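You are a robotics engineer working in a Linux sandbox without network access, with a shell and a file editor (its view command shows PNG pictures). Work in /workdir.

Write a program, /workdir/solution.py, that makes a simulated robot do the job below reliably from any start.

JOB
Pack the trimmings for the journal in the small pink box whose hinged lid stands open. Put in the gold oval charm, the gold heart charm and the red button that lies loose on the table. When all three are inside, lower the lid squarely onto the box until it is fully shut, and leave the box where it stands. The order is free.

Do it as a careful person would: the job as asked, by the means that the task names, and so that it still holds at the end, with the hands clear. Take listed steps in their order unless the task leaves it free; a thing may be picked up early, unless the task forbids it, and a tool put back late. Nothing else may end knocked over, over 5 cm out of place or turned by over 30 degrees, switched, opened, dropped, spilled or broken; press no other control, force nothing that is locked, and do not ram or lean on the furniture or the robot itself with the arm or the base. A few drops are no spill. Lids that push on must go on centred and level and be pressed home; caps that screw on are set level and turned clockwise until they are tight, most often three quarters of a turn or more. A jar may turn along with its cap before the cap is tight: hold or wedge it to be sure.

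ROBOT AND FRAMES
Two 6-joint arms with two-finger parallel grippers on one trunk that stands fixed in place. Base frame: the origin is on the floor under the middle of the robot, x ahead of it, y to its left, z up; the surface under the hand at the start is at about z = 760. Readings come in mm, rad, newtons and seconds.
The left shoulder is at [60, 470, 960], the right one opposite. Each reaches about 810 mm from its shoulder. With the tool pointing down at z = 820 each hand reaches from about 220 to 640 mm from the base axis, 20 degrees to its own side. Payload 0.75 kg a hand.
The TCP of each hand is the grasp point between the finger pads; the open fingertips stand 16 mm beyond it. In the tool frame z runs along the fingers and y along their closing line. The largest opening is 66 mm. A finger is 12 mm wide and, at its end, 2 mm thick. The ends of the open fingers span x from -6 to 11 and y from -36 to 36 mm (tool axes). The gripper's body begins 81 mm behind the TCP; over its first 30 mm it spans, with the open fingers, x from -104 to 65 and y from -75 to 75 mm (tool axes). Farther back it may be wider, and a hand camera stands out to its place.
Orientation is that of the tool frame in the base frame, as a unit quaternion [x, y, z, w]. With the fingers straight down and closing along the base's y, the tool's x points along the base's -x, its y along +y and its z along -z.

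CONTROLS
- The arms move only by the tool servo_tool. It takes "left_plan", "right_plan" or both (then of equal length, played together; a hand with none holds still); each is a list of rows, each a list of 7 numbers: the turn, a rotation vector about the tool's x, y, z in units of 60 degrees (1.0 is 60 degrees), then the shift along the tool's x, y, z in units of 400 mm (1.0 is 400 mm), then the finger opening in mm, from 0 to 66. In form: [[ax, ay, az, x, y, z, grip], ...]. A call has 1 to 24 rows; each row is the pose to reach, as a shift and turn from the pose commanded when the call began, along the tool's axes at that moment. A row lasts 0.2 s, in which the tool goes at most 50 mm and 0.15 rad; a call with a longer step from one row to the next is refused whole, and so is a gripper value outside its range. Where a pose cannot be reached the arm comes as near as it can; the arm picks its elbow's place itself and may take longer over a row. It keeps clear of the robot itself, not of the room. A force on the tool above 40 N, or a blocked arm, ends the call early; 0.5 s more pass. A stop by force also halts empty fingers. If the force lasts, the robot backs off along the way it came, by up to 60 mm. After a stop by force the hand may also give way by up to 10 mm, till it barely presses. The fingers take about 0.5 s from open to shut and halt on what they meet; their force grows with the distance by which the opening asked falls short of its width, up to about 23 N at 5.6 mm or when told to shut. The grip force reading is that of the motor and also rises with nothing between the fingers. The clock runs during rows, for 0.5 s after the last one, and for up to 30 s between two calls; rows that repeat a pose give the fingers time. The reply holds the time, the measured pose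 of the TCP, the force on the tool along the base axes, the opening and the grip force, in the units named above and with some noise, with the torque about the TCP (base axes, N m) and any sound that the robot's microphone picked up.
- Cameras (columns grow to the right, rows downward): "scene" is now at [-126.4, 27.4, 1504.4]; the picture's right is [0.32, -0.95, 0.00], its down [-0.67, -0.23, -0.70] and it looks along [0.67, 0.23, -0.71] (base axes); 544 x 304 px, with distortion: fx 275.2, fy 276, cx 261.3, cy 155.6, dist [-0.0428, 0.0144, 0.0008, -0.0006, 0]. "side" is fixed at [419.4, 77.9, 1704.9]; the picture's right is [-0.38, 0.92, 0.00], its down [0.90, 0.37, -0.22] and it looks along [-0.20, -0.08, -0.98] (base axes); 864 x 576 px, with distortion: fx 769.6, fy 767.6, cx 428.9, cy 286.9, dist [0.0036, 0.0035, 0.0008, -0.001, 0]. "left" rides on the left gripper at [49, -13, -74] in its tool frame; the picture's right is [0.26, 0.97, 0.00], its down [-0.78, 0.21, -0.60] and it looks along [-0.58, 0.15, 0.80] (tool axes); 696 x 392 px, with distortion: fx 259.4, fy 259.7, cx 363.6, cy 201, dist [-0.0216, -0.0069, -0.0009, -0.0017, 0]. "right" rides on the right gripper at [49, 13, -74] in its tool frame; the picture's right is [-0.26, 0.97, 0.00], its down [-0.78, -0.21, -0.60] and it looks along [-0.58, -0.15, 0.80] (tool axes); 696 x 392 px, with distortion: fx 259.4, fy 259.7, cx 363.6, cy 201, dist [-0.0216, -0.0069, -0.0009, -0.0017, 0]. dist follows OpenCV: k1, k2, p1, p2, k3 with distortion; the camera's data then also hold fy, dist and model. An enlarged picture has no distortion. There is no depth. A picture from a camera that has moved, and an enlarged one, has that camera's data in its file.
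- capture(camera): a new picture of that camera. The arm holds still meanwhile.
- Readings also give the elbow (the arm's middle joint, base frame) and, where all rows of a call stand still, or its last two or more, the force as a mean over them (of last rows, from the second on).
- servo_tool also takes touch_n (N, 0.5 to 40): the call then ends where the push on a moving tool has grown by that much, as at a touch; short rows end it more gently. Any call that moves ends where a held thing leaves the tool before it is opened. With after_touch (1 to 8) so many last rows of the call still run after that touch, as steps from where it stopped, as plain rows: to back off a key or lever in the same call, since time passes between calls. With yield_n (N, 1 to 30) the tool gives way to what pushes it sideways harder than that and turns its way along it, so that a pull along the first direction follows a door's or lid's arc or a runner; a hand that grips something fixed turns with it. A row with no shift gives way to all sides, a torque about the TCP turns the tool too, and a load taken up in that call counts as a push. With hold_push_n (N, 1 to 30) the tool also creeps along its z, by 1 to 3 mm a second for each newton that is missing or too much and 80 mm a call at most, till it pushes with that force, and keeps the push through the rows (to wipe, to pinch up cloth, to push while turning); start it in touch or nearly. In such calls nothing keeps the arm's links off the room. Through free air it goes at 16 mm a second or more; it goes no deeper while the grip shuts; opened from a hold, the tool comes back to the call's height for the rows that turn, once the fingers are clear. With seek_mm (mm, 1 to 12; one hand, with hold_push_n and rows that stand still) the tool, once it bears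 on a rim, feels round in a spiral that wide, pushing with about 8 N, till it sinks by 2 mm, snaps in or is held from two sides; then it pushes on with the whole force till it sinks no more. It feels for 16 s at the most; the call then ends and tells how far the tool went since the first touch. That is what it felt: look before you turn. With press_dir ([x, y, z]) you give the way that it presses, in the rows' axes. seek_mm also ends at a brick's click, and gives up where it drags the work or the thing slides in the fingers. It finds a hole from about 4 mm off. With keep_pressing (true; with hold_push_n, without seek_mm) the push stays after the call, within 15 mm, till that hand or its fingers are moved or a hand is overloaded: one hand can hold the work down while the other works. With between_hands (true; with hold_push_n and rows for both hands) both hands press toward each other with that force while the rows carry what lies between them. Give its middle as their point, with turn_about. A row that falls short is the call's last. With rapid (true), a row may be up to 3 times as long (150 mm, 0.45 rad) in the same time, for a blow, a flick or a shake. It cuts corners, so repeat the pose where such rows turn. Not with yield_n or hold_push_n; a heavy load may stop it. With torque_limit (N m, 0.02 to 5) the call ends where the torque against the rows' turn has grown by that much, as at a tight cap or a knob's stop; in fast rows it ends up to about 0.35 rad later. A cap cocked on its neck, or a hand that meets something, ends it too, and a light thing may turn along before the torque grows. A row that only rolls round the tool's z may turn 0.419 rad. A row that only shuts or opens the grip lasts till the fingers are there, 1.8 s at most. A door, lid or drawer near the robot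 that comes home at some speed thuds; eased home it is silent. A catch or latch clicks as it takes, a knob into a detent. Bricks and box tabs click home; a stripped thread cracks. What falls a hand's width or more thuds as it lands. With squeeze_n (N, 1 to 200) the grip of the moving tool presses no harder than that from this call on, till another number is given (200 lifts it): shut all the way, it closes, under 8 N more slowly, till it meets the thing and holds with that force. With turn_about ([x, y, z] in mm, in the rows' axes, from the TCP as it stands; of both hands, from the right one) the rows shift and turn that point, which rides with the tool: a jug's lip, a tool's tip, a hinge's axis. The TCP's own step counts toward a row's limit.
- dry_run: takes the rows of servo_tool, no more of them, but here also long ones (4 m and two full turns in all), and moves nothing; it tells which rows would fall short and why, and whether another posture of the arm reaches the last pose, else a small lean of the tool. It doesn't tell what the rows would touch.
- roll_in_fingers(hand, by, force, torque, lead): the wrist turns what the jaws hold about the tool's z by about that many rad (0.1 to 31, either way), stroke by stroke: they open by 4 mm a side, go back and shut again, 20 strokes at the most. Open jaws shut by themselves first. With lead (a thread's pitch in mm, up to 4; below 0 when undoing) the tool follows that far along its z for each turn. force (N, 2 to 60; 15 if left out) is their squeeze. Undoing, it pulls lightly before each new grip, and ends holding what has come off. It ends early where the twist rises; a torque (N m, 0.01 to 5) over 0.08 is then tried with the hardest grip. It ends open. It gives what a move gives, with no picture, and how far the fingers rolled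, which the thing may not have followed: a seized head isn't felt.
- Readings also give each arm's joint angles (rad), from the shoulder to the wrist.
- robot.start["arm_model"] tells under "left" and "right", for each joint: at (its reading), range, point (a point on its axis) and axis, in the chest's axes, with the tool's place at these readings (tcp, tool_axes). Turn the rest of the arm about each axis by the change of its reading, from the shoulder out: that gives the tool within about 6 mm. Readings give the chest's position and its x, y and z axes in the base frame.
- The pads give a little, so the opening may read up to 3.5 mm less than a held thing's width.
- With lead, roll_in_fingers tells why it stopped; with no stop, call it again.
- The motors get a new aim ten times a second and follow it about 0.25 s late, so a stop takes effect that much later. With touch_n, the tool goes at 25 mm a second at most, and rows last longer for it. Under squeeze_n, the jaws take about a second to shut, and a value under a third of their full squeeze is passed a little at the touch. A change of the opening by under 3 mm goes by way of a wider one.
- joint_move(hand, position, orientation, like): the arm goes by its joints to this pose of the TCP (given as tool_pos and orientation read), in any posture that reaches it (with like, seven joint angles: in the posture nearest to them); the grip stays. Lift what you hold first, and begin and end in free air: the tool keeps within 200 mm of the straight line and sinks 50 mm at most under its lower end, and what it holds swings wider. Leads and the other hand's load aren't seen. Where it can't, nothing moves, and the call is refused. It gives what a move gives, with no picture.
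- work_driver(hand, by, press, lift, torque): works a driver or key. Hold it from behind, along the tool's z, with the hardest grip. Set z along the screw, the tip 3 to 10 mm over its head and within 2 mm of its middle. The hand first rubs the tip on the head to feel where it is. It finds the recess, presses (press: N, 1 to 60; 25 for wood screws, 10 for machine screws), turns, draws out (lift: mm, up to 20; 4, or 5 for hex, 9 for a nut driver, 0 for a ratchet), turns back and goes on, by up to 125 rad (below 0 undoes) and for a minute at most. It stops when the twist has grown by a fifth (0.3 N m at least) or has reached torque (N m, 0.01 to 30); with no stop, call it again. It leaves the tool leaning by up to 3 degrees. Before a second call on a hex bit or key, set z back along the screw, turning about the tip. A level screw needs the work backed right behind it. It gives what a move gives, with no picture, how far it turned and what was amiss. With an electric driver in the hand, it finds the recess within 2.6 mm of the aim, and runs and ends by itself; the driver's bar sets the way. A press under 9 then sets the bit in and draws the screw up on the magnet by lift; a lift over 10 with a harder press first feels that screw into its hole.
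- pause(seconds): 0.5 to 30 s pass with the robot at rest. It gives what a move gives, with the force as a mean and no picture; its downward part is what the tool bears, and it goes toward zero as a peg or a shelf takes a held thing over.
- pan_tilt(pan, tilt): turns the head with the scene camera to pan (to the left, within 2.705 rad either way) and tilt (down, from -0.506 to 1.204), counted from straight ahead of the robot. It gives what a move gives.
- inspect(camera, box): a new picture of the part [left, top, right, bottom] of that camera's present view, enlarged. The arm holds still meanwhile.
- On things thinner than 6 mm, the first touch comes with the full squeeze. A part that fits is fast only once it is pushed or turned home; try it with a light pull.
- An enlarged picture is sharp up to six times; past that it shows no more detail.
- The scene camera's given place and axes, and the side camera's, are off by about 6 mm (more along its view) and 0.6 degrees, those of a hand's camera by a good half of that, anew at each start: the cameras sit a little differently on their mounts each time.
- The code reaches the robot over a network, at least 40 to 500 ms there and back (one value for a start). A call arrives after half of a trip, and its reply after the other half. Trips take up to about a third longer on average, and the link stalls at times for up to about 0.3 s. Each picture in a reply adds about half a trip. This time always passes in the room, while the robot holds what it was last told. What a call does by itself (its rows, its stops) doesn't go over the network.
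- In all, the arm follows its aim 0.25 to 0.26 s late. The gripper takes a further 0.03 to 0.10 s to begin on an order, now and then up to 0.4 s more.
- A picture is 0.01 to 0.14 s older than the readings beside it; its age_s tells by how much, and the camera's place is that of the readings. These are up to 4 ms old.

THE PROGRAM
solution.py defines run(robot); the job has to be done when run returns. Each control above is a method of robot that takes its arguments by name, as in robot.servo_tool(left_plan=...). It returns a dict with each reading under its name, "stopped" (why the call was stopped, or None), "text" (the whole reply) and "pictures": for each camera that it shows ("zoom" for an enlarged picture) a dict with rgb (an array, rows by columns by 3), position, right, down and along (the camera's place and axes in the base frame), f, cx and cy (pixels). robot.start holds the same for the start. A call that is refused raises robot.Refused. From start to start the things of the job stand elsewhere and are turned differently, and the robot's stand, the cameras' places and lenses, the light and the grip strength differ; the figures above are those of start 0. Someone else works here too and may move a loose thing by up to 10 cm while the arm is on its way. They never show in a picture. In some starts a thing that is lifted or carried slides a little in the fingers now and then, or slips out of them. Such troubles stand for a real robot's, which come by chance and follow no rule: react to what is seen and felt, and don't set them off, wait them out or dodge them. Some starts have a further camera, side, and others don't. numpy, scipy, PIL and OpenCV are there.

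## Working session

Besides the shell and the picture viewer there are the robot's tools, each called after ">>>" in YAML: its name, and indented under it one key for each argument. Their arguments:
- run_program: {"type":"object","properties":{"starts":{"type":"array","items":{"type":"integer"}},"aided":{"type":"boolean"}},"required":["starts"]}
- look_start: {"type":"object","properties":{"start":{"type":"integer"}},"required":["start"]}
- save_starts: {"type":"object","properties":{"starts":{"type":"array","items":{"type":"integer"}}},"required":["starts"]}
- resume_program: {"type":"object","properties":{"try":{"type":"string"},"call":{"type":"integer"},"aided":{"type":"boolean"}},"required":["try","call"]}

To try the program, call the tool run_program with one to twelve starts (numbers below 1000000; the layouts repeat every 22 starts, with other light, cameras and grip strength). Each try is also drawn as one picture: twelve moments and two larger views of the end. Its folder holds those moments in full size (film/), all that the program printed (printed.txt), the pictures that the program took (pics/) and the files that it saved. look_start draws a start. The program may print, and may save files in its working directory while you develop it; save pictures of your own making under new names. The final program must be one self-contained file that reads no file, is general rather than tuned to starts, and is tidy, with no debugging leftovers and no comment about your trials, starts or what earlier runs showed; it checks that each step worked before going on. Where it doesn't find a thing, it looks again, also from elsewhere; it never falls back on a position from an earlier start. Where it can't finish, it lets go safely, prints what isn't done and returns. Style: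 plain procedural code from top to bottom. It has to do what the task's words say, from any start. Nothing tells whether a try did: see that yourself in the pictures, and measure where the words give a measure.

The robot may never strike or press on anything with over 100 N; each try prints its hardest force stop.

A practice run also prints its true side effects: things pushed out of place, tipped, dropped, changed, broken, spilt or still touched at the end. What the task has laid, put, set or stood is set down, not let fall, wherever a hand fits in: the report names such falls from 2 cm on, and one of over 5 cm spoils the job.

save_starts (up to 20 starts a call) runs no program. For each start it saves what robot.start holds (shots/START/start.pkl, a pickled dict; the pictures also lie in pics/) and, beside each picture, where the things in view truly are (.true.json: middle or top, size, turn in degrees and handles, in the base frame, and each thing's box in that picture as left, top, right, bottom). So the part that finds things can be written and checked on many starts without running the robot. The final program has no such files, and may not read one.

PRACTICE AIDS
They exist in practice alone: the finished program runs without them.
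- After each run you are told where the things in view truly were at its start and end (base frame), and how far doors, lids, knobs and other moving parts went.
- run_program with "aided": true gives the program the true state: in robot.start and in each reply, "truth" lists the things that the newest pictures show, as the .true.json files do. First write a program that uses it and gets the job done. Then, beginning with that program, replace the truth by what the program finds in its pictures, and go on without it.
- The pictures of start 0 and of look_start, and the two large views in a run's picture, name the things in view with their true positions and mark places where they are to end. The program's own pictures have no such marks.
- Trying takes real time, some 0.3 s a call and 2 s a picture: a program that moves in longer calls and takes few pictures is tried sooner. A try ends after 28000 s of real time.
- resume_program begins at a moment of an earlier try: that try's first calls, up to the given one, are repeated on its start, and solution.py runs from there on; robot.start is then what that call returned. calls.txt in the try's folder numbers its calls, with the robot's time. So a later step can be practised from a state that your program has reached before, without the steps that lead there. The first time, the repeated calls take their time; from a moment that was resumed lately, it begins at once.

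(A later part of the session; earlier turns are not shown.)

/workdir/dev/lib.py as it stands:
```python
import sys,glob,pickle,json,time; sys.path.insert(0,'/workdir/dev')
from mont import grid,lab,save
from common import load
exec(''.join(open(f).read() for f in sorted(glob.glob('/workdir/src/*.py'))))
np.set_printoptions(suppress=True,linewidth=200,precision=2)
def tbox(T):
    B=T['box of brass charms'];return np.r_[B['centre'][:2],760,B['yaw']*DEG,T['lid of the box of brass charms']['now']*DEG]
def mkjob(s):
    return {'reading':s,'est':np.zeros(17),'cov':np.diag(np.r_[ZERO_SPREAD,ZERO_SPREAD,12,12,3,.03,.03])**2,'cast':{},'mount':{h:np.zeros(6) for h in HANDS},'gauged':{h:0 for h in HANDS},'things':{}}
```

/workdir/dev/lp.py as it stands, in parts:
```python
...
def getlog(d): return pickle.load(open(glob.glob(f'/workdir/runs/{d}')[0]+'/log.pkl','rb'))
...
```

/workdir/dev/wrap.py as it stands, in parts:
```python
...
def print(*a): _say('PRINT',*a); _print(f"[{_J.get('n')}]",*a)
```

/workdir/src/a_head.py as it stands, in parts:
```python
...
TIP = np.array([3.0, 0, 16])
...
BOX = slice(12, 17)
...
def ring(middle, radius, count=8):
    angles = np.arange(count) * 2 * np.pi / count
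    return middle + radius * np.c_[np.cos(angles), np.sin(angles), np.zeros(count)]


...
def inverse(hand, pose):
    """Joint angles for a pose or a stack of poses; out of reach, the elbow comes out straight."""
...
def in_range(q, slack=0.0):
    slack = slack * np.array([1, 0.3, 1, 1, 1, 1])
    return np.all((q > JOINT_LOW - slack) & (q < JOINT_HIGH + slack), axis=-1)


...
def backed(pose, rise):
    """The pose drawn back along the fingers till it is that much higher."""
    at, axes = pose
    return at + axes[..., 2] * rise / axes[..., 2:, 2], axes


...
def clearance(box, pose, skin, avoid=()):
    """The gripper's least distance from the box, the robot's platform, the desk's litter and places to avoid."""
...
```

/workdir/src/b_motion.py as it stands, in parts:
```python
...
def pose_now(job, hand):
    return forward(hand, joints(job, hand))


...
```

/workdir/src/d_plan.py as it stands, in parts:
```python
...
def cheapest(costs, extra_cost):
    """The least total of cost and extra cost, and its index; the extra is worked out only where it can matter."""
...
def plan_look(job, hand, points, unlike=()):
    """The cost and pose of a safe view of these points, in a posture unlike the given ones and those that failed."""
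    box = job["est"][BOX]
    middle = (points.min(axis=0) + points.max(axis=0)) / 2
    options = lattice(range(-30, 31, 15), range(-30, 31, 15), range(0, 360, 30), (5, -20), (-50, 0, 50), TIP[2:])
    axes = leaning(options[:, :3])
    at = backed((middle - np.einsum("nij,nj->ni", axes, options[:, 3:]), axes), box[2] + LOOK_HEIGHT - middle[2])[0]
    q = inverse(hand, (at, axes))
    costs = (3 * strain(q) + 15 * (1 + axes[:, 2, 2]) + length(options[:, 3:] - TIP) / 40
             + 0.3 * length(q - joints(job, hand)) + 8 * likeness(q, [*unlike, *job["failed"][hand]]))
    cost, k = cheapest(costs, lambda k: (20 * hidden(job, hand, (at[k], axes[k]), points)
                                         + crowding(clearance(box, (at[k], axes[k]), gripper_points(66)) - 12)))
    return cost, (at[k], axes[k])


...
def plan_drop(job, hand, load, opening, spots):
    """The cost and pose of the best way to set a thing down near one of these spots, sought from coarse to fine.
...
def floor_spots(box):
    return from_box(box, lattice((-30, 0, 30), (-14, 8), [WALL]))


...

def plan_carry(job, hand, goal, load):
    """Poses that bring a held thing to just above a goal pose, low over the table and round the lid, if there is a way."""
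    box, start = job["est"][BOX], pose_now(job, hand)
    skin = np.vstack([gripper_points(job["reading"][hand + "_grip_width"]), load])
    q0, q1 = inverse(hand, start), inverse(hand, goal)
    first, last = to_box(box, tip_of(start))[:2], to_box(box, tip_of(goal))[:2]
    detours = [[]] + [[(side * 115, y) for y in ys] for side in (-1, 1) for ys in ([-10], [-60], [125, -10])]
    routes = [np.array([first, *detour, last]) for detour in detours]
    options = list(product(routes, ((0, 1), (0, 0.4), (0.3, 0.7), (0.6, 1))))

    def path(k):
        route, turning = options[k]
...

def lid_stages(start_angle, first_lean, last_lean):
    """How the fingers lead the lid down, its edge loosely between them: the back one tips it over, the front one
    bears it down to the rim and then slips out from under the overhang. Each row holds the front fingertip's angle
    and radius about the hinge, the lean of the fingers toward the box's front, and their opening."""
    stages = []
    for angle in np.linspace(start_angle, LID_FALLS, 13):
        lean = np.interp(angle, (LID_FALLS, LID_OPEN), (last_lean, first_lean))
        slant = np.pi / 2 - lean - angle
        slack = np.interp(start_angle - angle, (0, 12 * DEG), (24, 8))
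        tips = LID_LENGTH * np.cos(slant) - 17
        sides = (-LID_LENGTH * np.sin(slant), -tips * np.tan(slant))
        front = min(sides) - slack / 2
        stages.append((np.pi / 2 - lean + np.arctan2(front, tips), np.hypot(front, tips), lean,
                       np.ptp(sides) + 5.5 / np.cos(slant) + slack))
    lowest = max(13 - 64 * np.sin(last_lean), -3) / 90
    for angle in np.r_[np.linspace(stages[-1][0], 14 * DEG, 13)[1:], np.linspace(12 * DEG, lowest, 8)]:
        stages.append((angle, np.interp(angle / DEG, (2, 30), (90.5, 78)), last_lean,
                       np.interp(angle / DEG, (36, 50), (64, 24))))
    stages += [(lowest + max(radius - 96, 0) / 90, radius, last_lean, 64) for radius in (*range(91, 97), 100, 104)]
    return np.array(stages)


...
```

```bash
cd /workdir && for s in 6 17 21; do echo == $s; grep "plan_drop\|plan_carry\|put_down l (\|put_down r (" runs/008_start$s/trace.txt | cut -c1-150; done; python - <<'E'
import re,glob
# lean vs success of picks
for d in sorted(glob.glob('/workdir/runs/00[5-8]*')):
    try: t=open(d+'/trace.txt').read().split('\n')
    except: continue
    lean={};out=[]
    for l in t:
        m=re.search(r'plan_pick (\w)\w+ \S+ (\d+)',l)
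        if m: lean[m[1]]=m[2]
        m=re.search(r'pick_up (\w) \(0,\).* g (\S+)',l)
        if m: out.append((lean.get(m[1]),m[2]))
    print(d[-11:],out)
E
```

```text
== 6
[5]    plan_drop left 12.8 20 [ -3.  -14.4   8.8] 2.2s
[5]    plan_drop right 9.0 36 [31.6 -4.7 12.7] 3.3s
[49]    plan_drop left 12.9 27 [-10.2  -3.   12.9] 1.5s
[49]    plan_carry 14 0.2s
[57] put_down l (26,) tip(box) [-11.8  -5.   13.6] F [-7.5, 7.4, 2.1] g 25.7 0.1
[59] put_down l (66,) tip(box) [ 15.5 -12.1  69. ] F [21.0, -19.1, -4.5] g 65.8 0.1
[92]    plan_drop right 5.9 38 [30.  8. 13.] 0.7s
[92]    plan_carry 14 0.2s
[100] put_down r (31,) tip(box) [29.7  7.5 13.4] F [-25.4, -20.0, 3.3] g 30.6 0.0
[102] put_down r (66,) tip(box) [-10.2 -10.8  69.5] F [14.5, 12.4, -5.3] g 65.6 0.1
[123]    plan_drop right 12.6 38 [30.   8.  12.6] 0.9s
[123]    plan_carry 18 0.3s
[131] put_down r (29,) tip(box) [29.5  6.7 14.6] F [-23.4, -20.7, 4.5] g 28.6 0.0
[133] put_down r (66,) tip(box) [-10.3 -11.3  69.7] F [6.5, 5.0, -6.7] g 66.0 0.0
== 17
[6]    plan_drop left inf 61 [-14.1  -8.1   4.3] 0.1s
[6]    plan_drop right 3.7 19 [ 2.5 13.5  0.4] 4.2s
[69]    plan_drop right 1.3 16 [-9.4  8.9  5.7] 0.9s
[69]    plan_carry 25 0.3s
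[79] put_down r (26,) tip(box) [-12.6  11.1   7.4] F [0.5, 0.0, 5.3] g 25.8 0.0
[82] put_down r (66,) tip(box) [-11.   -6.9  72.6] F [10.0, -2.7, -4.6] g 65.8 0.0
[105]    plan_drop right 2.3 31 [21.8 11.6 10.9] 1.3s
[105]    plan_carry 0 0.5s
[114] put_down r (30,) tip(box) [22.2 12.2 10.5] F [1.9, -0.3, 4.5] g 30.3 0.0
[116] put_down r (66,) tip(box) [ -4.5 -12.1  69.8] F [0.9, -1.3, -10.2] g 66.0 0.0
[138]    plan_drop right 9.3 16 [-11.   12.8   6. ] 1.2s
[138]    plan_carry 29 1.2s
[148] put_down r (29,) tip(box) [-10.9  13.3   6.9] F [-10.9, 2.1, 3.2] g 29.4 0.0
[150] put_down r (66,) tip(box) [-9.4 -6.3 67.3] F [12.3, -3.2, -6.5] g 66.0 0.1
== 21
[5]    plan_drop left 1.9 19 [-11.7  10.8   6.3] 1.9s
[5]    plan_drop right 59.9 37 [-44.5 -22.9  12.4] 1.8s
[54]    plan_drop left 1.9 17 [ 3.7 10.2  8. ] 0.4s
[54]    plan_carry 0 0.6s
[63] put_down l (26,) tip(box) [2.  8.8 8.3] F [6.8, -4.2, 3.4] g 25.7 0.2
[65] put_down l (66,) tip(box) [  7.3 -11.3  75.8] F [-0.8, 0.9, -6.3] g 65.6 0.0
[121]    plan_drop right 65.8 31 [-33.   21.1  11.2] 1.3s
[121]    plan_drop right 0.4 14 [-51.6 149.2   2.4] 0.2s
[121]    plan_carry 13 0.0s
[129] put_down r (31,) tip(box) [-51.8 148.    3.7] F [-6.7, -14.2, 6.2] g 30.8 0.1
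[131] put_down r (66,) tip(box) [-56.9 165.8  69.6] F [7.2, 11.7, -6.6] g 65.8 0.1
[155]    plan_drop left 3.7 33 [-27.1   7.3  12.4] 1.0s
[155]    plan_carry 0 0.2s
[163] put_down l (30,) tip(box) [-26.7   6.7  13.3] F [-13.4, 9.9, 5.5] g 30.3 0.0
[165] put_down l (66,) tip(box) [  4.  -14.4  70.2] F [13.1, -8.3, -6.2] g 66.0 0.1
[255]    plan_drop left 10.6 11 [5.2 3.7 9.8] 0.9s
[255]    plan_carry 0 0.5s
[264] put_down l (30,) tip(box) [6.6 4.7 7.6] F [0.2, -0.2, 3.9] g 30.4 0.2
[266] put_down l (66,) tip(box) [ 8.7 -8.5 72.4] F [11.8, -9.4, -5.3] g 66.0 0.0
/006_start0 [('0', '16.8'), ('0', '21.8'), ('0', '20.5')]
006_start12 []
/006_start7 [('10', '16.9'), ('0', '21.6'), ('0', '20.3')]
/007_start0 [('0', '16.8'), ('0', '21.2'), ('0', '20.5')]
007_start12 [('0', '21.6'), ('0', '20.8'), ('5', '16.8')]
/007_start9 [('5', '16.6'), ('20', '16.6'), ('0', '21.6'), ('0', '20.3')]
008_start14 [('30', '0.0'), ('40', '0.0'), ('35', '0.0'), ('0', '21.8'), ('0', '20.6')]
008_start17 [('10', '16.8'), ('0', '21.2'), ('25', '20.4')]
008_start21 [('30', '0.0'), ('35', '16.7'), ('30', '0.0'), ('0', '21.8'), ('5', '21.2'), ('15', '20.6')]
/008_start6 [('5', '16.7'), ('0', '21.6'), ('0', '20.5')]
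```

```bash
cd /workdir && for s in 6 17 21; do echo == $s; grep "plan_lid\|lead_lid\|TEXT" runs/008_start$s/trace.txt | cut -c1-220 | sed 's/shut_lid>lead_lid_down//'; done
```

```text
== 6
[136]    plan_lid left 7.5 [ 0. 15. 40.  0. 18.]
[136]    plan_lid right 3.2 [  0.  20. -30.   0. -18.]
[212] >travel r 7 tip(box) [-47.3  67.3 163. ] err [ 1.8 -0.7 -0.4] dq [-1.5  0.1  1.2 -4.5 -5.6 -2.8] F [15.2, 14.9, 0.4] g 36.1 clr 35 lid 105.0
[214] >glide r 4 tip(box) [-32.5  69.7 135.9] err [-0.4 -0.6 -1.4] dq [ 1.8  0.7  2.2 -7.4 -1.4  4.3] F [-10.3, -12.4, 0.0] g 36.1 clr 15 lid 105.0
[215] >glide r 4 tip(box) [-17.4  68.8 112.5] err [ 0.8  0.5 -0.8] dq [-0.5  1.9  1.2  3.6 -6.8 -1.9] F [-10.5, -12.1, 1.9] g 36.1 clr 13 lid 105.0
[216]  r 4 tip(box) [-17.6  47.2 118. ] err [-0.   0.4  1.2] dq [ 0.9 -1.4 -1.6 -1.8  0.9  2.9] F [-15.0, -14.4, -0.9] g 15.8 clr 6 lid 92.3
[217]  r 4 tip(box) [-18.5  24.9 113.7] err [-0.2 -0.5 -0.2] dq [-0.8 -2.7  6.2  2.8 -4.1 -4. ] F [-18.9, -14.7, -0.5] g 15.8 clr 28 lid 77.6
[218]  r 4 tip(box) [-17.8   4.  105.2] err [0.4 0.2 0.5] dq [ 0.5 -1.4  0.3 -1.6 -2.1 -2.9] F [-22.4, -15.7, -0.5] g 15.8 clr 48 lid 56.1
[219]  r 4 tip(box) [-17.9   8.   97.5] err [ 1.5 -0.1 -0. ] dq [ -1.1   8.5 -17.7  -5.7  11.7   7.8] F [24.0, 17.3, -3.0] g 51.9 clr 27 lid 44.7
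[220]  r 4 tip(box) [-18.2   3.2  85.7] err [ 0.5 -0.3  0.4] dq [ -3.7   3.2  -4.3   8.4   6.1 -14.3] F [-22.3, -14.7, 0.3] g 64.0 clr 24 lid 34.3
[221]  r 4 tip(box) [-18.2  -4.8  70.4] err [-3.2  0.3  0.3] dq [ 4.3 -6.7 10.9 -1.9 -0.9  0.5] F [-22.7, -15.3, 1.4] g 63.8 clr 21 lid 23.9
[222]  r 4 tip(box) [-18.1 -14.5  59.1] err [ 0.8 -0.2  0.3] dq [-0.9  4.  -9.5 -2.5  6.7 -0.3] F [-22.7, -16.9, 2.4] g 64.0 clr 10 lid 12.9
[223]  r 4 tip(box) [-18.3 -16.1  46.8] err [ 0.2 -0.3  0.4] dq [-0.3  0.5 -3.1 -2.4  3.4  7. ] F [-1.2, -0.7, 4.5] g 64.0 clr 3 lid 3.2
[224] TEXT None thud t: 357.8
[224]  r 4 tip(box) [-15.6 -18.2  47.8] err [-0.8  2.5  1.5] dq [  2.9   7.  -17.8   1.2  11.5  13. ] F [-24.9, -16.7, 1.7] g 63.8 clr 5 lid -0.0
[225]  r 4 tip(box) [-18.5 -30.1  56.5] err [ 0.8 -0.6  1.3] dq [-1.   1.8 -9.1 -4.1  7.9  7.9] F [-26.9, -17.8, 2.1] g 63.8 clr 18 lid -0.0
== 17
[152]    plan_lid left inf [  0.  10. -40.   0. -36.]
[152]    plan_lid right 0.0 [  0.  25.   0. 180.   0.]
[215] >travel r 11 tip(box) [ -2.1  69.4 158. ] err [ 2.2  0.3 -3. ] dq [ 1.7  9.2 -4.5  2.  -4.1 -1.9] F [18.3, -10.0, 0.9] g 36.0 clr 34 lid 105.0
[217] >glide r 3 tip(box) [  1.8  70.  132.8] err [-1.4 -1.2 -2. ] dq [-3.7  7.3 -4.7 -0.1  7.9 -5.8] F [1.9, -1.1, 5.2] g 36.0 clr 15 lid 105.0
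[218] >glide r 3 tip(box) [  1.5  69.9 111.2] err [-1.2 -1.   0.4] dq [-4.2 -4.1  5.5  2.4 -3.6 -6.9] F [2.1, -1.3, 6.9] g 36.0 clr 13 lid 105.0
[219]  r 4 tip(box) [ -1.2  47.1 111.2] err [ 1.   0.6 -3.2] dq [ 0.5 11.6 -7.6  4.1  4.2 -1.4] F [16.4, -7.5, -2.9] g 16.0 clr 7 lid 93.3
[220]  r 4 tip(box) [ -1.2  25.2 111.6] err [ 1.1  0.4 -0. ] dq [ 0.9  0.8 -1.1  1.3 -2.9 -3.8] F [16.9, -5.9, -2.2] g 12.1 clr 32 lid 76.5
[221]  r 4 tip(box) [  0.2   4.5 102.7] err [-0.3  0.2 -0.1] dq [-2.3 -3.3  4.8  3.8 -7.5 -5.4] F [15.5, -3.1, -4.5] g 16.0 clr 49 lid 55.1
[222]  r 4 tip(box) [-1.3 12.4 97.5] err [ 2.8 -3.1  0.1] dq [ -3.4   8.2 -10.2  -9.5  -0.7  16.5] F [-6.9, 3.6, 2.7] g 51.9 clr 26 lid 46.1
[223]  r 4 tip(box) [-0.9  4.1 85. ] err [ 1.3 -0.6 -0.8] dq [ -3.9   4.8  -6.2   9.1  -1.4 -11.2] F [2.7, -0.5, 6.4] g 63.6 clr 26 lid 33.9
[224]  r 4 tip(box) [ 1.  -9.3 67.9] err [-1.  -0.2 -2.2] dq [ 0.8  6.   0.1 -4.5  2.1  5.3] F [2.5, 0.0, 6.5] g 63.6 clr 18 lid 19.3
[225]  r 4 tip(box) [  1.3 -15.5  56.7] err [-1.5  0.2 -2.2] dq [-1.4  2.4  4.8  0.5 -5.  -5.5] F [2.3, -0.8, 6.5] g 63.6 clr 8 lid 10.3
[226]  r 4 tip(box) [ -1.3 -16.7  46.2] err [ 1.3  0.3 -0.3] dq [ 1.3  4.4 -6.8  3.9  4.1 -0.5] F [2.6, -0.5, 6.2] g 63.6 clr 3 lid 3.7
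[227] TEXT None thud t: 349.8
[227]  r 4 tip(box) [  1.7 -20.8  43.1] err [-1.7 -0.3 -3.3] dq [-2.7  7.7 -0.   5.4 -0.1 -9.2] F [14.7, -2.8, -5.8] g 63.6 clr 7 lid -0.0
[228]  r 4 tip(box) [ -0.4 -31.5  54.3] err [-0.1  1.2 -1. ] dq [ 3.   2.9 -0.9  2.5  1.6 -7.6] F [12.6, -2.4, -9.2] g 63.6 clr 19 lid -0.0
== 21
[268]    plan_lid left 0.9 [  0.  25.  20. 180.   0.]
[268]    plan_lid right inf [  0.  10. -40.   0. -36.]
[339] >travel l 17 tip(box) [ 21.   70.5 161.6] err [-1.3  2.6 -0.8] dq [-1.6 -6.5 12.4  0.4 -3.  -3. ] F [-10.9, 11.1, -0.1] g 36.0 clr 36 lid 105.0
[341] >glide l 4 tip(box) [  7.7  69.5 136.6] err [ 0.4 -1.   0.1] dq [ 1.5  1.7 -3.1 -1.8 -0.8 -1.4] F [-9.7, 11.1, 0.6] g 36.0 clr 15 lid 105.0
[342] >glide l 4 tip(box) [ -0.1  68.9 113.3] err [0.7 0.1 0.8] dq [-3.6  1.2 -4.9  6.7  6.7 -9.9] F [-8.0, 9.9, 2.0] g 36.0 clr 13 lid 105.0
[343]  l 4 tip(box) [  2.   47.1 114.6] err [-0.2  2.  -1.5] dq [-1.   1.2  1.2 -5.9  4.2 10. ] F [-15.6, 11.2, -0.7] g 16.2 clr 7 lid 91.5
[344]  l 4 tip(box) [ -0.3  25.  114.3] err [ 0.3 -0.3  1. ] dq [-0.4 -1.6  0.1  1.5 -0.9  4.9] F [-18.5, 10.1, -0.3] g 12.1 clr 32 lid 75.5
[345]  l 4 tip(box) [ -0.3   5.2 104.8] err [-0.3 -0.4  0.3] dq [ 1.5 -2.   2.2 -1.6 -2.5  3.1] F [-21.4, 12.3, -1.0] g 16.2 clr 47 lid 55.0
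[346]  l 4 tip(box) [ 0.   6.7 98.7] err [ 1.7  0.4 -0.4] dq [-2.5  5.3 -8.3 -0.3  3.9  4.8] F [23.1, -14.0, -3.1] g 51.7 clr 30 lid 42.8
[347]  l 4 tip(box) [-0.1  2.4 90.7] err [0.6 0.  3.2] dq [ -0.5 -10.    7.5   0.6  -6.1  -5. ] F [-20.3, 11.9, 0.8] g 63.8 clr 28 lid 34.0
[348]  l 4 tip(box) [-1.1 -8.9 71.5] err [ 0.  -1.1 -0.3] dq [  0.9   8.6 -14.4   1.1  10.    4.1] F [-22.3, 11.7, 0.2] g 63.8 clr 20 lid 20.0
[349]  l 4 tip(box) [ -0.4 -16.3  62.3] err [1.6 0.  1.7] dq [ -1.9   4.  -13.3  -0.2   9.4  -5.4] F [-19.0, 11.4, 3.9] g 63.8 clr 11 lid 10.5
[350] TEXT None thud t: 536.8
[350]  l 4 tip(box) [ -1.5 -19.3  51.1] err [ 2.6 -0.9  2.9] dq [ 0.6 -6.1 -0.5 -3.9 -8.5 -2.2] F [-6.4, 3.7, 4.5] g 63.8 clr 5 lid -0.0
[351]  l 4 tip(box) [ -0.4 -19.5  49. ] err [-0.8 -0.6  0.9] dq [-0.1 -1.5  1.9  5.3  1.2 -0.7] F [-22.5, 11.7, 2.4] g 63.8 clr 5 lid -0.0
[352]  l 4 tip(box) [ -1.9 -30.7  57.4] err [ 0.8 -1.7  0.3] dq [  1.7   4.5 -10.    0.6   1.3   6.1] F [-24.6, 12.7, 1.6] g 63.8 clr 18 lid -0.0
[357]    plan_lid left 0.9 [  0.  25.  20. 180.   0.]
[357]    plan_lid right inf [  0.  10. -40.   0. -36.]
```

```bash
cd /workdir && cat > dev/t_carry.py <<'E'
from lp import *
import inspect
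src=open('/workdir/src/d_plan.py').read()
src=src[src.index('def plan_carry'):src.index('def lid_stages')].replace("    cost, k = cheapest(","""    print(' q0',q0,'q1',q1,first,last)
    for k in range(len(options)):
        P=path(k);Q=np.array([inverse(hand,p) for p in P]);bad=~in_range(Q,0.1);c=[clearance(box,p,skin) for p in P]
        print('  ',options[k][0][1:-1].tolist(),options[k][1],len(P),'bad',bad.sum(),Q[bad][0] if bad.any() else '','clr %.0f at %d'%(min(c),np.argmin(c)))
    cost, k = cheapest(""")
exec(src)
for d,n in (('008_start17',105),('008_start21',54),('008_start21',155)):
    L=getlog(d);st=L[n+1][3]
    job={'reading':L[n][2],**{k:st[k] for k in('est','things')}}
    h='right' if '17' in d else 'left'
    axes=pose_now(job,h)[1];rim=ring(0,14)@axes+TIP
    c,goal=plan_drop(job,h,rim,round(job['reading'][h+'_grip_width'])+9,floor_spots(job['est'][BOX]))
    print(d,n,c,job['est'][BOX]);plan_carry(job,h,backed(goal,40),rim)
E
python dev/t_carry.py | cut -c1-150
```

```text
008_start17 105 2.251414002026517 [ 451.11 -613.19  762.28    3.56    1.82]
 q0 [-0.65  0.81  1.21  0.    1.13  0.05] q1 [-0.08  0.52  1.75 -0.57  1.13 -1.49] [ 46.89 172.32] [ 3.92 -4.73]
   [] (0, 1) 14 bad 0  clr -2 at 2
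   [] (0, 0.4) 33 bad 0  clr -2 at 5
   [] (0.3, 0.7) 33 bad 0  clr -2 at 8
   [] (0.6, 1) 33 bad 0  clr -2 at 8
   [[-115.0, -10.0]] (0, 1) 26 bad 0  clr -2 at 3
   [[-115.0, -10.0]] (0, 0.4) 33 bad 0  clr -2 at 2
   [[-115.0, -10.0]] (0.3, 0.7) 33 bad 0  clr -2 at 4
   [[-115.0, -10.0]] (0.6, 1) 33 bad 0  clr -2 at 4
   [[-115.0, -60.0]] (0, 1) 30 bad 0  clr -2 at 3
   [[-115.0, -60.0]] (0, 0.4) 33 bad 0  clr -2 at 2
   [[-115.0, -60.0]] (0.3, 0.7) 33 bad 0  clr -2 at 3
   [[-115.0, -60.0]] (0.6, 1) 33 bad 0  clr -2 at 3
   [[-115.0, 125.0], [-115.0, -10.0]] (0, 1) 31 bad 3 [-0.33  1.21  0.42 -0.17  1.62 -0.47] clr -0 at 4
   [[-115.0, 125.0], [-115.0, -10.0]] (0, 0.4) 33 bad 1 [-0.18  1.22  0.47 -0.52  1.59 -1.84] clr -2 at 4
   [[-115.0, 125.0], [-115.0, -10.0]] (0.3, 0.7) 33 bad 2 [-0.33  1.28  0.26 -0.11  1.67 -0.19] clr -2 at 8
   [[-115.0, 125.0], [-115.0, -10.0]] (0.6, 1) 33 bad 0  clr -2 at 16
   [[115.0, -10.0]] (0, 1) 22 bad 0  clr -2 at 3
   [[115.0, -10.0]] (0, 0.4) 33 bad 0  clr -2 at 6
   [[115.0, -10.0]] (0.3, 0.7) 33 bad 0  clr -2 at 5
   [[115.0, -10.0]] (0.6, 1) 33 bad 0  clr -2 at 5
   [[115.0, -60.0]] (0, 1) 27 bad 0  clr -2 at 2
   [[115.0, -60.0]] (0, 0.4) 33 bad 0  clr -2 at 5
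   [[115.0, -60.0]] (0.3, 0.7) 33 bad 0  clr -2 at 3
   [[115.0, -60.0]] (0.6, 1) 33 bad 0  clr -2 at 3
   [[115.0, 125.0], [115.0, -10.0]] (0, 1) 24 bad 0  clr -2 at 8
   [[115.0, 125.0], [115.0, -10.0]] (0, 0.4) 33 bad 0  clr -3 at 8
   [[115.0, 125.0], [115.0, -10.0]] (0.3, 0.7) 33 bad 0  clr -2 at 14
   [[115.0, 125.0], [115.0, -10.0]] (0.6, 1) 33 bad 0  clr -2 at 6
008_start21 54 1.9448067814914087 [461.47  89.99 760.1    1.82   1.83]
 q0 [ 0.95  0.45  2.09 -1.39  0.33  1.89] q1 [ 0.64  0.93  0.9   0.28  1.43 -2.05] [68.42 66.56] [ 7.5  -1.68]
   [] (0, 1) 33 bad 0  clr -2 at 17
   [] (0, 0.4) 83 bad 0  clr -2 at 14
   [] (0.3, 0.7) 83 bad 0  clr -2 at 43
   [] (0.6, 1) 83 bad 0  clr -2 at 36
   [[-115.0, -10.0]] (0, 1) 33 bad 12 [ 0.98  1.29  0.2  -0.42  1.59 -0.3 ] clr -2 at 12
   [[-115.0, -10.0]] (0, 0.4) 83 bad 40 [ 0.73  1.19  0.39  0.28  1.65 -1.88] clr -2 at 19
   [[-115.0, -10.0]] (0.3, 0.7) 83 bad 31 [ 0.98  1.29  0.2  -0.42  1.59 -0.3 ] clr -2 at 27
   [[-115.0, -10.0]] (0.6, 1) 83 bad 0  clr -2 at 30
   [[-115.0, -60.0]] (0, 1) 33 bad 14 [ 0.93  1.3   0.2  -0.45  1.54 -0.27] clr -2 at 10
   [[-115.0, -60.0]] (0, 0.4) 83 bad 45 [ 0.74  1.27  0.2   0.13  1.74 -1.55] clr -2 at 15
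   [[-115.0, -60.0]] (0.3, 0.7) 83 bad 35 [ 0.93  1.2   0.4  -0.47  1.42 -0.15] clr -2 at 24
   [[-115.0, -60.0]] (0.6, 1) 83 bad 0  clr -2 at 24
   [[-115.0, 125.0], [-115.0, -10.0]] (0, 1) 33 bad 15 [ 1.18  1.27  0.35 -0.49  1.52  0.08] clr 2 at 20
   [[-115.0, 125.0], [-115.0, -10.0]] (0, 0.4) 83 bad 42 [ 0.93  1.22  0.4   0.3   1.54 -1.73] clr -2 at 31
   [[-115.0, 125.0], [-115.0, -10.0]] (0.3, 0.7) 83 bad 37 [ 1.18  1.21  0.47 -0.52  1.44  0.18] clr -0 at 20
   [[-115.0, 125.0], [-115.0, -10.0]] (0.6, 1) 83 bad 14 [ 1.01  1.23  0.41 -0.57  1.28  0.27] clr -2 at 50
   [[115.0, -10.0]] (0, 1) 33 bad 0  clr -2 at 17
   [[115.0, -10.0]] (0, 0.4) 83 bad 0  clr -2 at 17
   [[115.0, -10.0]] (0.3, 0.7) 83 bad 0  clr -2 at 43
   [[115.0, -10.0]] (0.6, 1) 83 bad 4 [ 0.7   0.39  2.11 -1.34  0.2   1.63] clr -2 at 58
   [[115.0, -60.0]] (0, 1) 33 bad 0  clr -2 at 12
   [[115.0, -60.0]] (0, 0.4) 83 bad 0  clr -2 at 15
   [[115.0, -60.0]] (0.3, 0.7) 83 bad 0  clr -2 at 37
   [[115.0, -60.0]] (0.6, 1) 83 bad 17 [ 0.67  0.43  2.03 -1.07  0.2   1.33] clr -2 at 56
   [[115.0, 125.0], [115.0, -10.0]] (0, 1) 33 bad 0  clr -12 at 7
   [[115.0, 125.0], [115.0, -10.0]] (0, 0.4) 83 bad 0  clr -2 at 21
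   [[115.0, 125.0], [115.0, -10.0]] (0.3, 0.7) 83 bad 0  clr -2 at 19
   [[115.0, 125.0], [115.0, -10.0]] (0.6, 1) 83 bad 0  clr -2 at 58
008_start21 155 3.732134677679095 [450.58  82.11 759.14   1.8    1.84]
 q0 [ 1.11  0.81  1.21 -0.1   1.1  -1.81] q1 [ 0.57  0.8   1.23  0.65  1.09 -2.3 ] [-46.12 147.72] [-5.98 -7.88]
   [] (0, 1) 12 bad 0  clr -2 at 2
   [] (0, 0.4) 16 bad 0  clr -2 at 2
   [] (0.3, 0.7) 16 bad 0  clr -2 at 1
   [] (0.6, 1) 16 bad 0  clr -2 at 1
   [[-115.0, -10.0]] (0, 1) 21 bad 8 [ 0.87  1.19  0.37  0.17  1.56 -1.94] clr -2 at 1
   [[-115.0, -10.0]] (0, 0.4) 21 bad 2 [ 0.7   1.2   0.46  0.56  1.33 -1.96] clr -2 at 2
   [[-115.0, -10.0]] (0.3, 0.7) 21 bad 7 [ 0.92  1.25  0.25  0.05  1.63 -1.96] clr -2 at 3
   [[-115.0, -10.0]] (0.6, 1) 21 bad 9 [ 0.95  1.28  0.2  -0.08  1.64 -2.02] clr -2 at 3
   [[-115.0, -60.0]] (0, 1) 25 bad 12 [ 0.85  1.28  0.2   0.15  1.66 -1.96] clr -2 at 1
   [[-115.0, -60.0]] (0, 0.4) 25 bad 7 [ 0.67  1.32  0.2   0.56  1.46 -1.92] clr -2 at 2
   [[-115.0, -60.0]] (0.3, 0.7) 25 bad 11 [ 0.9   1.28  0.2   0.02  1.66 -2.  ] clr -2 at 4
   [[-115.0, -60.0]] (0.6, 1) 25 bad 13 [ 0.93  1.21  0.34 -0.08  1.56 -2.03] clr -2 at 4
   [[-115.0, 125.0], [-115.0, -10.0]] (0, 1) 23 bad 12 [ 1.02  1.23  0.37  0.09  1.52 -1.85] clr -2 at 7
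   [[-115.0, 125.0], [-115.0, -10.0]] (0, 0.4) 23 bad 3 [ 0.71  1.22  0.43  0.56  1.33 -1.95] clr -2 at 5
   [[-115.0, 125.0], [-115.0, -10.0]] (0.3, 0.7) 23 bad 11 [ 1.08  1.24  0.36 -0.08  1.52 -1.88] clr -2 at 6
   [[-115.0, 125.0], [-115.0, -10.0]] (0.6, 1) 23 bad 14 [ 1.08  1.24  0.36 -0.08  1.52 -1.88] clr -2 at 6
   [[115.0, -10.0]] (0, 1) 25 bad 0  clr -2 at 4
   [[115.0, -10.0]] (0, 0.4) 25 bad 0  clr -2 at 2
   [[115.0, -10.0]] (0.3, 0.7) 25 bad 0  clr -2 at 1
   [[115.0, -10.0]] (0.6, 1) 25 bad 0  clr -2 at 1
   [[115.0, -60.0]] (0, 1) 29 bad 0  clr -2 at 3
   [[115.0, -60.0]] (0, 0.4) 29 bad 0  clr -2 at 1
   [[115.0, -60.0]] (0.3, 0.7) 29 bad 0  clr -2 at 1
   [[115.0, -60.0]] (0.6, 1) 29 bad 0  clr -2 at 1
   [[115.0, 125.0], [115.0, -10.0]] (0, 1) 30 bad 0  clr -2 at 10
   [[115.0, 125.0], [115.0, -10.0]] (0, 0.4) 30 bad 0  clr -2 at 6
   [[115.0, 125.0], [115.0, -10.0]] (0.3, 0.7) 30 bad 0  clr -2 at 12
   [[115.0, 125.0], [115.0, -10.0]] (0.6, 1) 30 bad 0  clr -2 at 13
```

```bash
cd /workdir && sed -n '245,300p' runs/008_start21/trace.txt | cut -c1-170; python dev/lp.py 008_start21 2 1 192 199 216 223
```

```text
[185]    seen scene
[187]    seen scene
[189]    seen scene butt [244.2 -25.7] [21.6 21.1] m0.1;
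[189]    plan_pick left 1.0 0 41.0
[189]    plan_pick right 0.4 0 41.0
[191] pick_up>locate>go_to_see>travel l 24 tip(box) [-57.  220.3 167.9] err [5.7 2.8 2.9] dq [ -0.2  -7.3   3.7 -28.8   0.4  15.3] F [-8.9, 23.3, -4.5] g 66.0 clr 83 lid 
[192]    gauge {} None share None [449.8  82.4 758.6 103.5 104.6] [ 1.6  0.2  0.1 -3.7 -0.3  2.6]
[192]    seen left butt [241.2 -28. ] [21.9 20.6] m0.1;
[192]    plan_pick left 1.6 5 41.0
[193] pick_up>travel l 10 tip(box) [-62.1 216.1 150.5] err [ 1.1 -0.4  0.5] dq [  0.8   5.7 -12.2  -5.9   8.3   2.3] F [-9.5, 19.9, -2.7] g 41.0 clr 88 lid 105.0
[194] pick_up>travel>glide l 6 tip(box) [-60.3 222.8  71.8] err [ 1.1 -0.2  1.7] dq [-0.9 -4.7  2.5 -2.1 -3.6 -6.5] F [0.7, -1.7, 4.1] g 41.0 clr 45 lid 105.0
[195]    gauge {} None share None [449.8  82.4 758.6 103.5 104.6] [ 1.6  0.2  0.1 -3.7 -0.3  2.6]
[195]    seen left butt [240.  -27.7] [23.3 21.6] m3.0;
[196] pick_up>glide l 6 tip(box) [-58.8 229.   28.6] err [ 0.5 -0.5  0.5] dq [-0.6 -0.1 -1.6  0.3 -0.5  2.9] F [1.7, -3.2, 5.3] g 41.0 clr 27 lid 105.0
[197]    gauge {} None share None [449.8  82.4 758.6 103.5 104.6] [ 1.6  0.2  0.1 -3.7 -0.3  2.6]
[197]    seen left butt [240.6 -27. ] [22.4 20.9] m5.7;
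[198] pick_up>glide l 3 tip(box) [-56.6 230.    8.3] err [0.7 0.9 0.2] dq [-1.8  2.2 -5.1 -0.6  9.   0.2] F [2.3, -3.5, 5.3] g 41.0 clr 22 lid 105.0
[199]    gauge {} None share None [449.8  82.4 758.6 103.5 104.6] [ 1.6  0.2  0.1 -3.7 -0.3  2.6]
[199]    seen left hear [169.4 -21.1] [27.3 20.7] m4.9;
[199] PRINT Setback: the button is not where it was seen
[200] get_clear>rise>glide l 10 tip(box) [-60.8 217.  150.7] err [ 1.  -0.3  0.7] dq [  3.3   1.8  -6.  -11.8   3.    7.5] F [-1.4, 1.1, -8.8] g 41.0 clr 87 lid 105.0
[201] pick_up>locate>scan>park>rise>glide l 2 tip(box) [-61.5 214.8 171.2] err [0.8 0.  1.2] dq [-1.3 -3.6  2.4 -0.2 -3.3  0.7] F [-2.2, 3.2, -8.3] g 41.0 clr 104 lid 105
[203] pick_up>locate>scan>park l 23 tip(box) [449.8  23.4 264. ] err [ 1.8 -2.4 -2.3] dq [-11.2   8.5   0.3  26.3  -3.9 -21.8] F [13.7, 2.1, 5.6] g 41.0 clr 215 lid 105.0
[205]    seen scene
[207]    seen scene
[209]    seen scene
[211]    seen scene
[213]    seen scene butt [244.2 -25.7] [21.5 21.1] m0.1;
[213]    plan_pick left 3.9 0 41.0
[213]    plan_pick right 0.4 0 41.0
[215] pick_up>locate>go_to_see>travel l 23 tip(box) [-16.  214.  166.6] err [0.1 0.7 1.2] dq [ 2.6 -2.2 -1.7 -9.5  4.7 19.4] F [-6.7, 13.7, -1.0] g 66.0 clr 84 lid 105.0
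[216]    gauge {} True share 1.0 [450.2  82.6 758.5 103.6 105.1] [ 1.6  0.3  0.1 -3.7 -0.2  2.6]
[216]    seen left butt [240.8 -27. ] [21.8 20.9] m0.0;
[216]    plan_pick left 4.4 5 41.0
[217] pick_up>travel l 17 tip(box) [-59.7 214.9 151. ] err [2.7 1.2 1. ] dq [-1.7 -0.4 -3.  -9.4  3.8  3. ] F [-10.4, 24.6, -4.1] g 41.0 clr 89 lid 105.0
[218] pick_up>travel>glide l 6 tip(box) [-58.7 222.   71.5] err [2.5 0.6 1.4] dq [-2.  -3.5  1.3 -7.5 -1.5 -4.3] F [2.1, -3.4, 5.7] g 41.0 clr 46 lid 105.0
[219]    gauge {} None share None [450.2  82.6 758.5 103.6 105.1] [ 1.6  0.3  0.1 -3.7 -0.2  2.6]
[219]    seen left butt [240.2 -27.6] [23.2 21.4] m2.9;
[220] pick_up>glide l 6 tip(box) [-58.2 230.   27.6] err [ 0.1 -0.1 -0.5] dq [ 1.5  3.2 -4.6 -4.2  3.7  4.9] F [2.0, -0.3, 4.4] g 41.0 clr 26 lid 105.0
[221]    gauge {} None share None [450.2  82.6 758.5 103.6 105.1] [ 1.6  0.3  0.1 -3.7 -0.2  2.6]
[221]    seen left butt [240.2 -27.2] [22.6 21.1] m4.2;
[222] pick_up>glide l 3 tip(box) [-57.5 230.8   8.2] err [1.1 0.1 0.1] dq [-0.9  2.9 -6.3 -3.3  6.   1.9] F [1.6, -3.0, 5.8] g 41.0 clr 22 lid 105.0
[223]    gauge {} None share None [450.2  82.6 758.5 103.6 105.1] [ 1.6  0.3  0.1 -3.7 -0.2  2.6]
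[223]    seen left hear [169.3 -22. ] [27.2 21. ] m4.2;
[223] PRINT Setback: the button is not where it was seen
[224] get_clear>rise>glide l 10 tip(box) [-61.1 218.2 150.1] err [ 0.9 -0.1  0.1] dq [  2.9   4.1  -8.  -10.7   5.7   5. ] F [-0.7, -0.2, -7.9] g 41.0 clr 86 lid 105.0
[225] pick_up>locate>scan>park>rise>glide l 2 tip(box) [-61.6 216.9 170.3] err [-0.1  0.1  0.3] dq [ 0.6 -3.6  5.6 -1.  -4.8  2.4] F [-0.6, 1.3, -7.8] g 41.0 clr 103 lid 
[227] pick_up>locate>scan>park l 23 tip(box) [449.9  22.8 264.8] err [ 2.5 -2.2 -1.5] dq [-11.4  10.9  -4.6  26.6  -1.1 -21.1] F [13.4, 2.4, 6.2] g 41.0 clr 216 lid 105.0
[229]    seen scene
[231]    seen scene
[233]    seen scene
[235]    seen scene
[237]    seen scene butt [244.3 -25.7] [21.6 21.1] m0.1;
[237]    plan_pick left 6.7 0 41.0
[237]    plan_pick right 0.4 0 41.0
[239] pick_up>locate>go_to_see>travel l 22 tip(box) [-15.8 212.3 166.6] err [1.5 0.7 1.4] dq [ 0.1 -4.5  2.4 -9.1 -3.  22.4] F [-5.8, 15.0, -1.0] g 66.0 clr 93 lid 105.0
```

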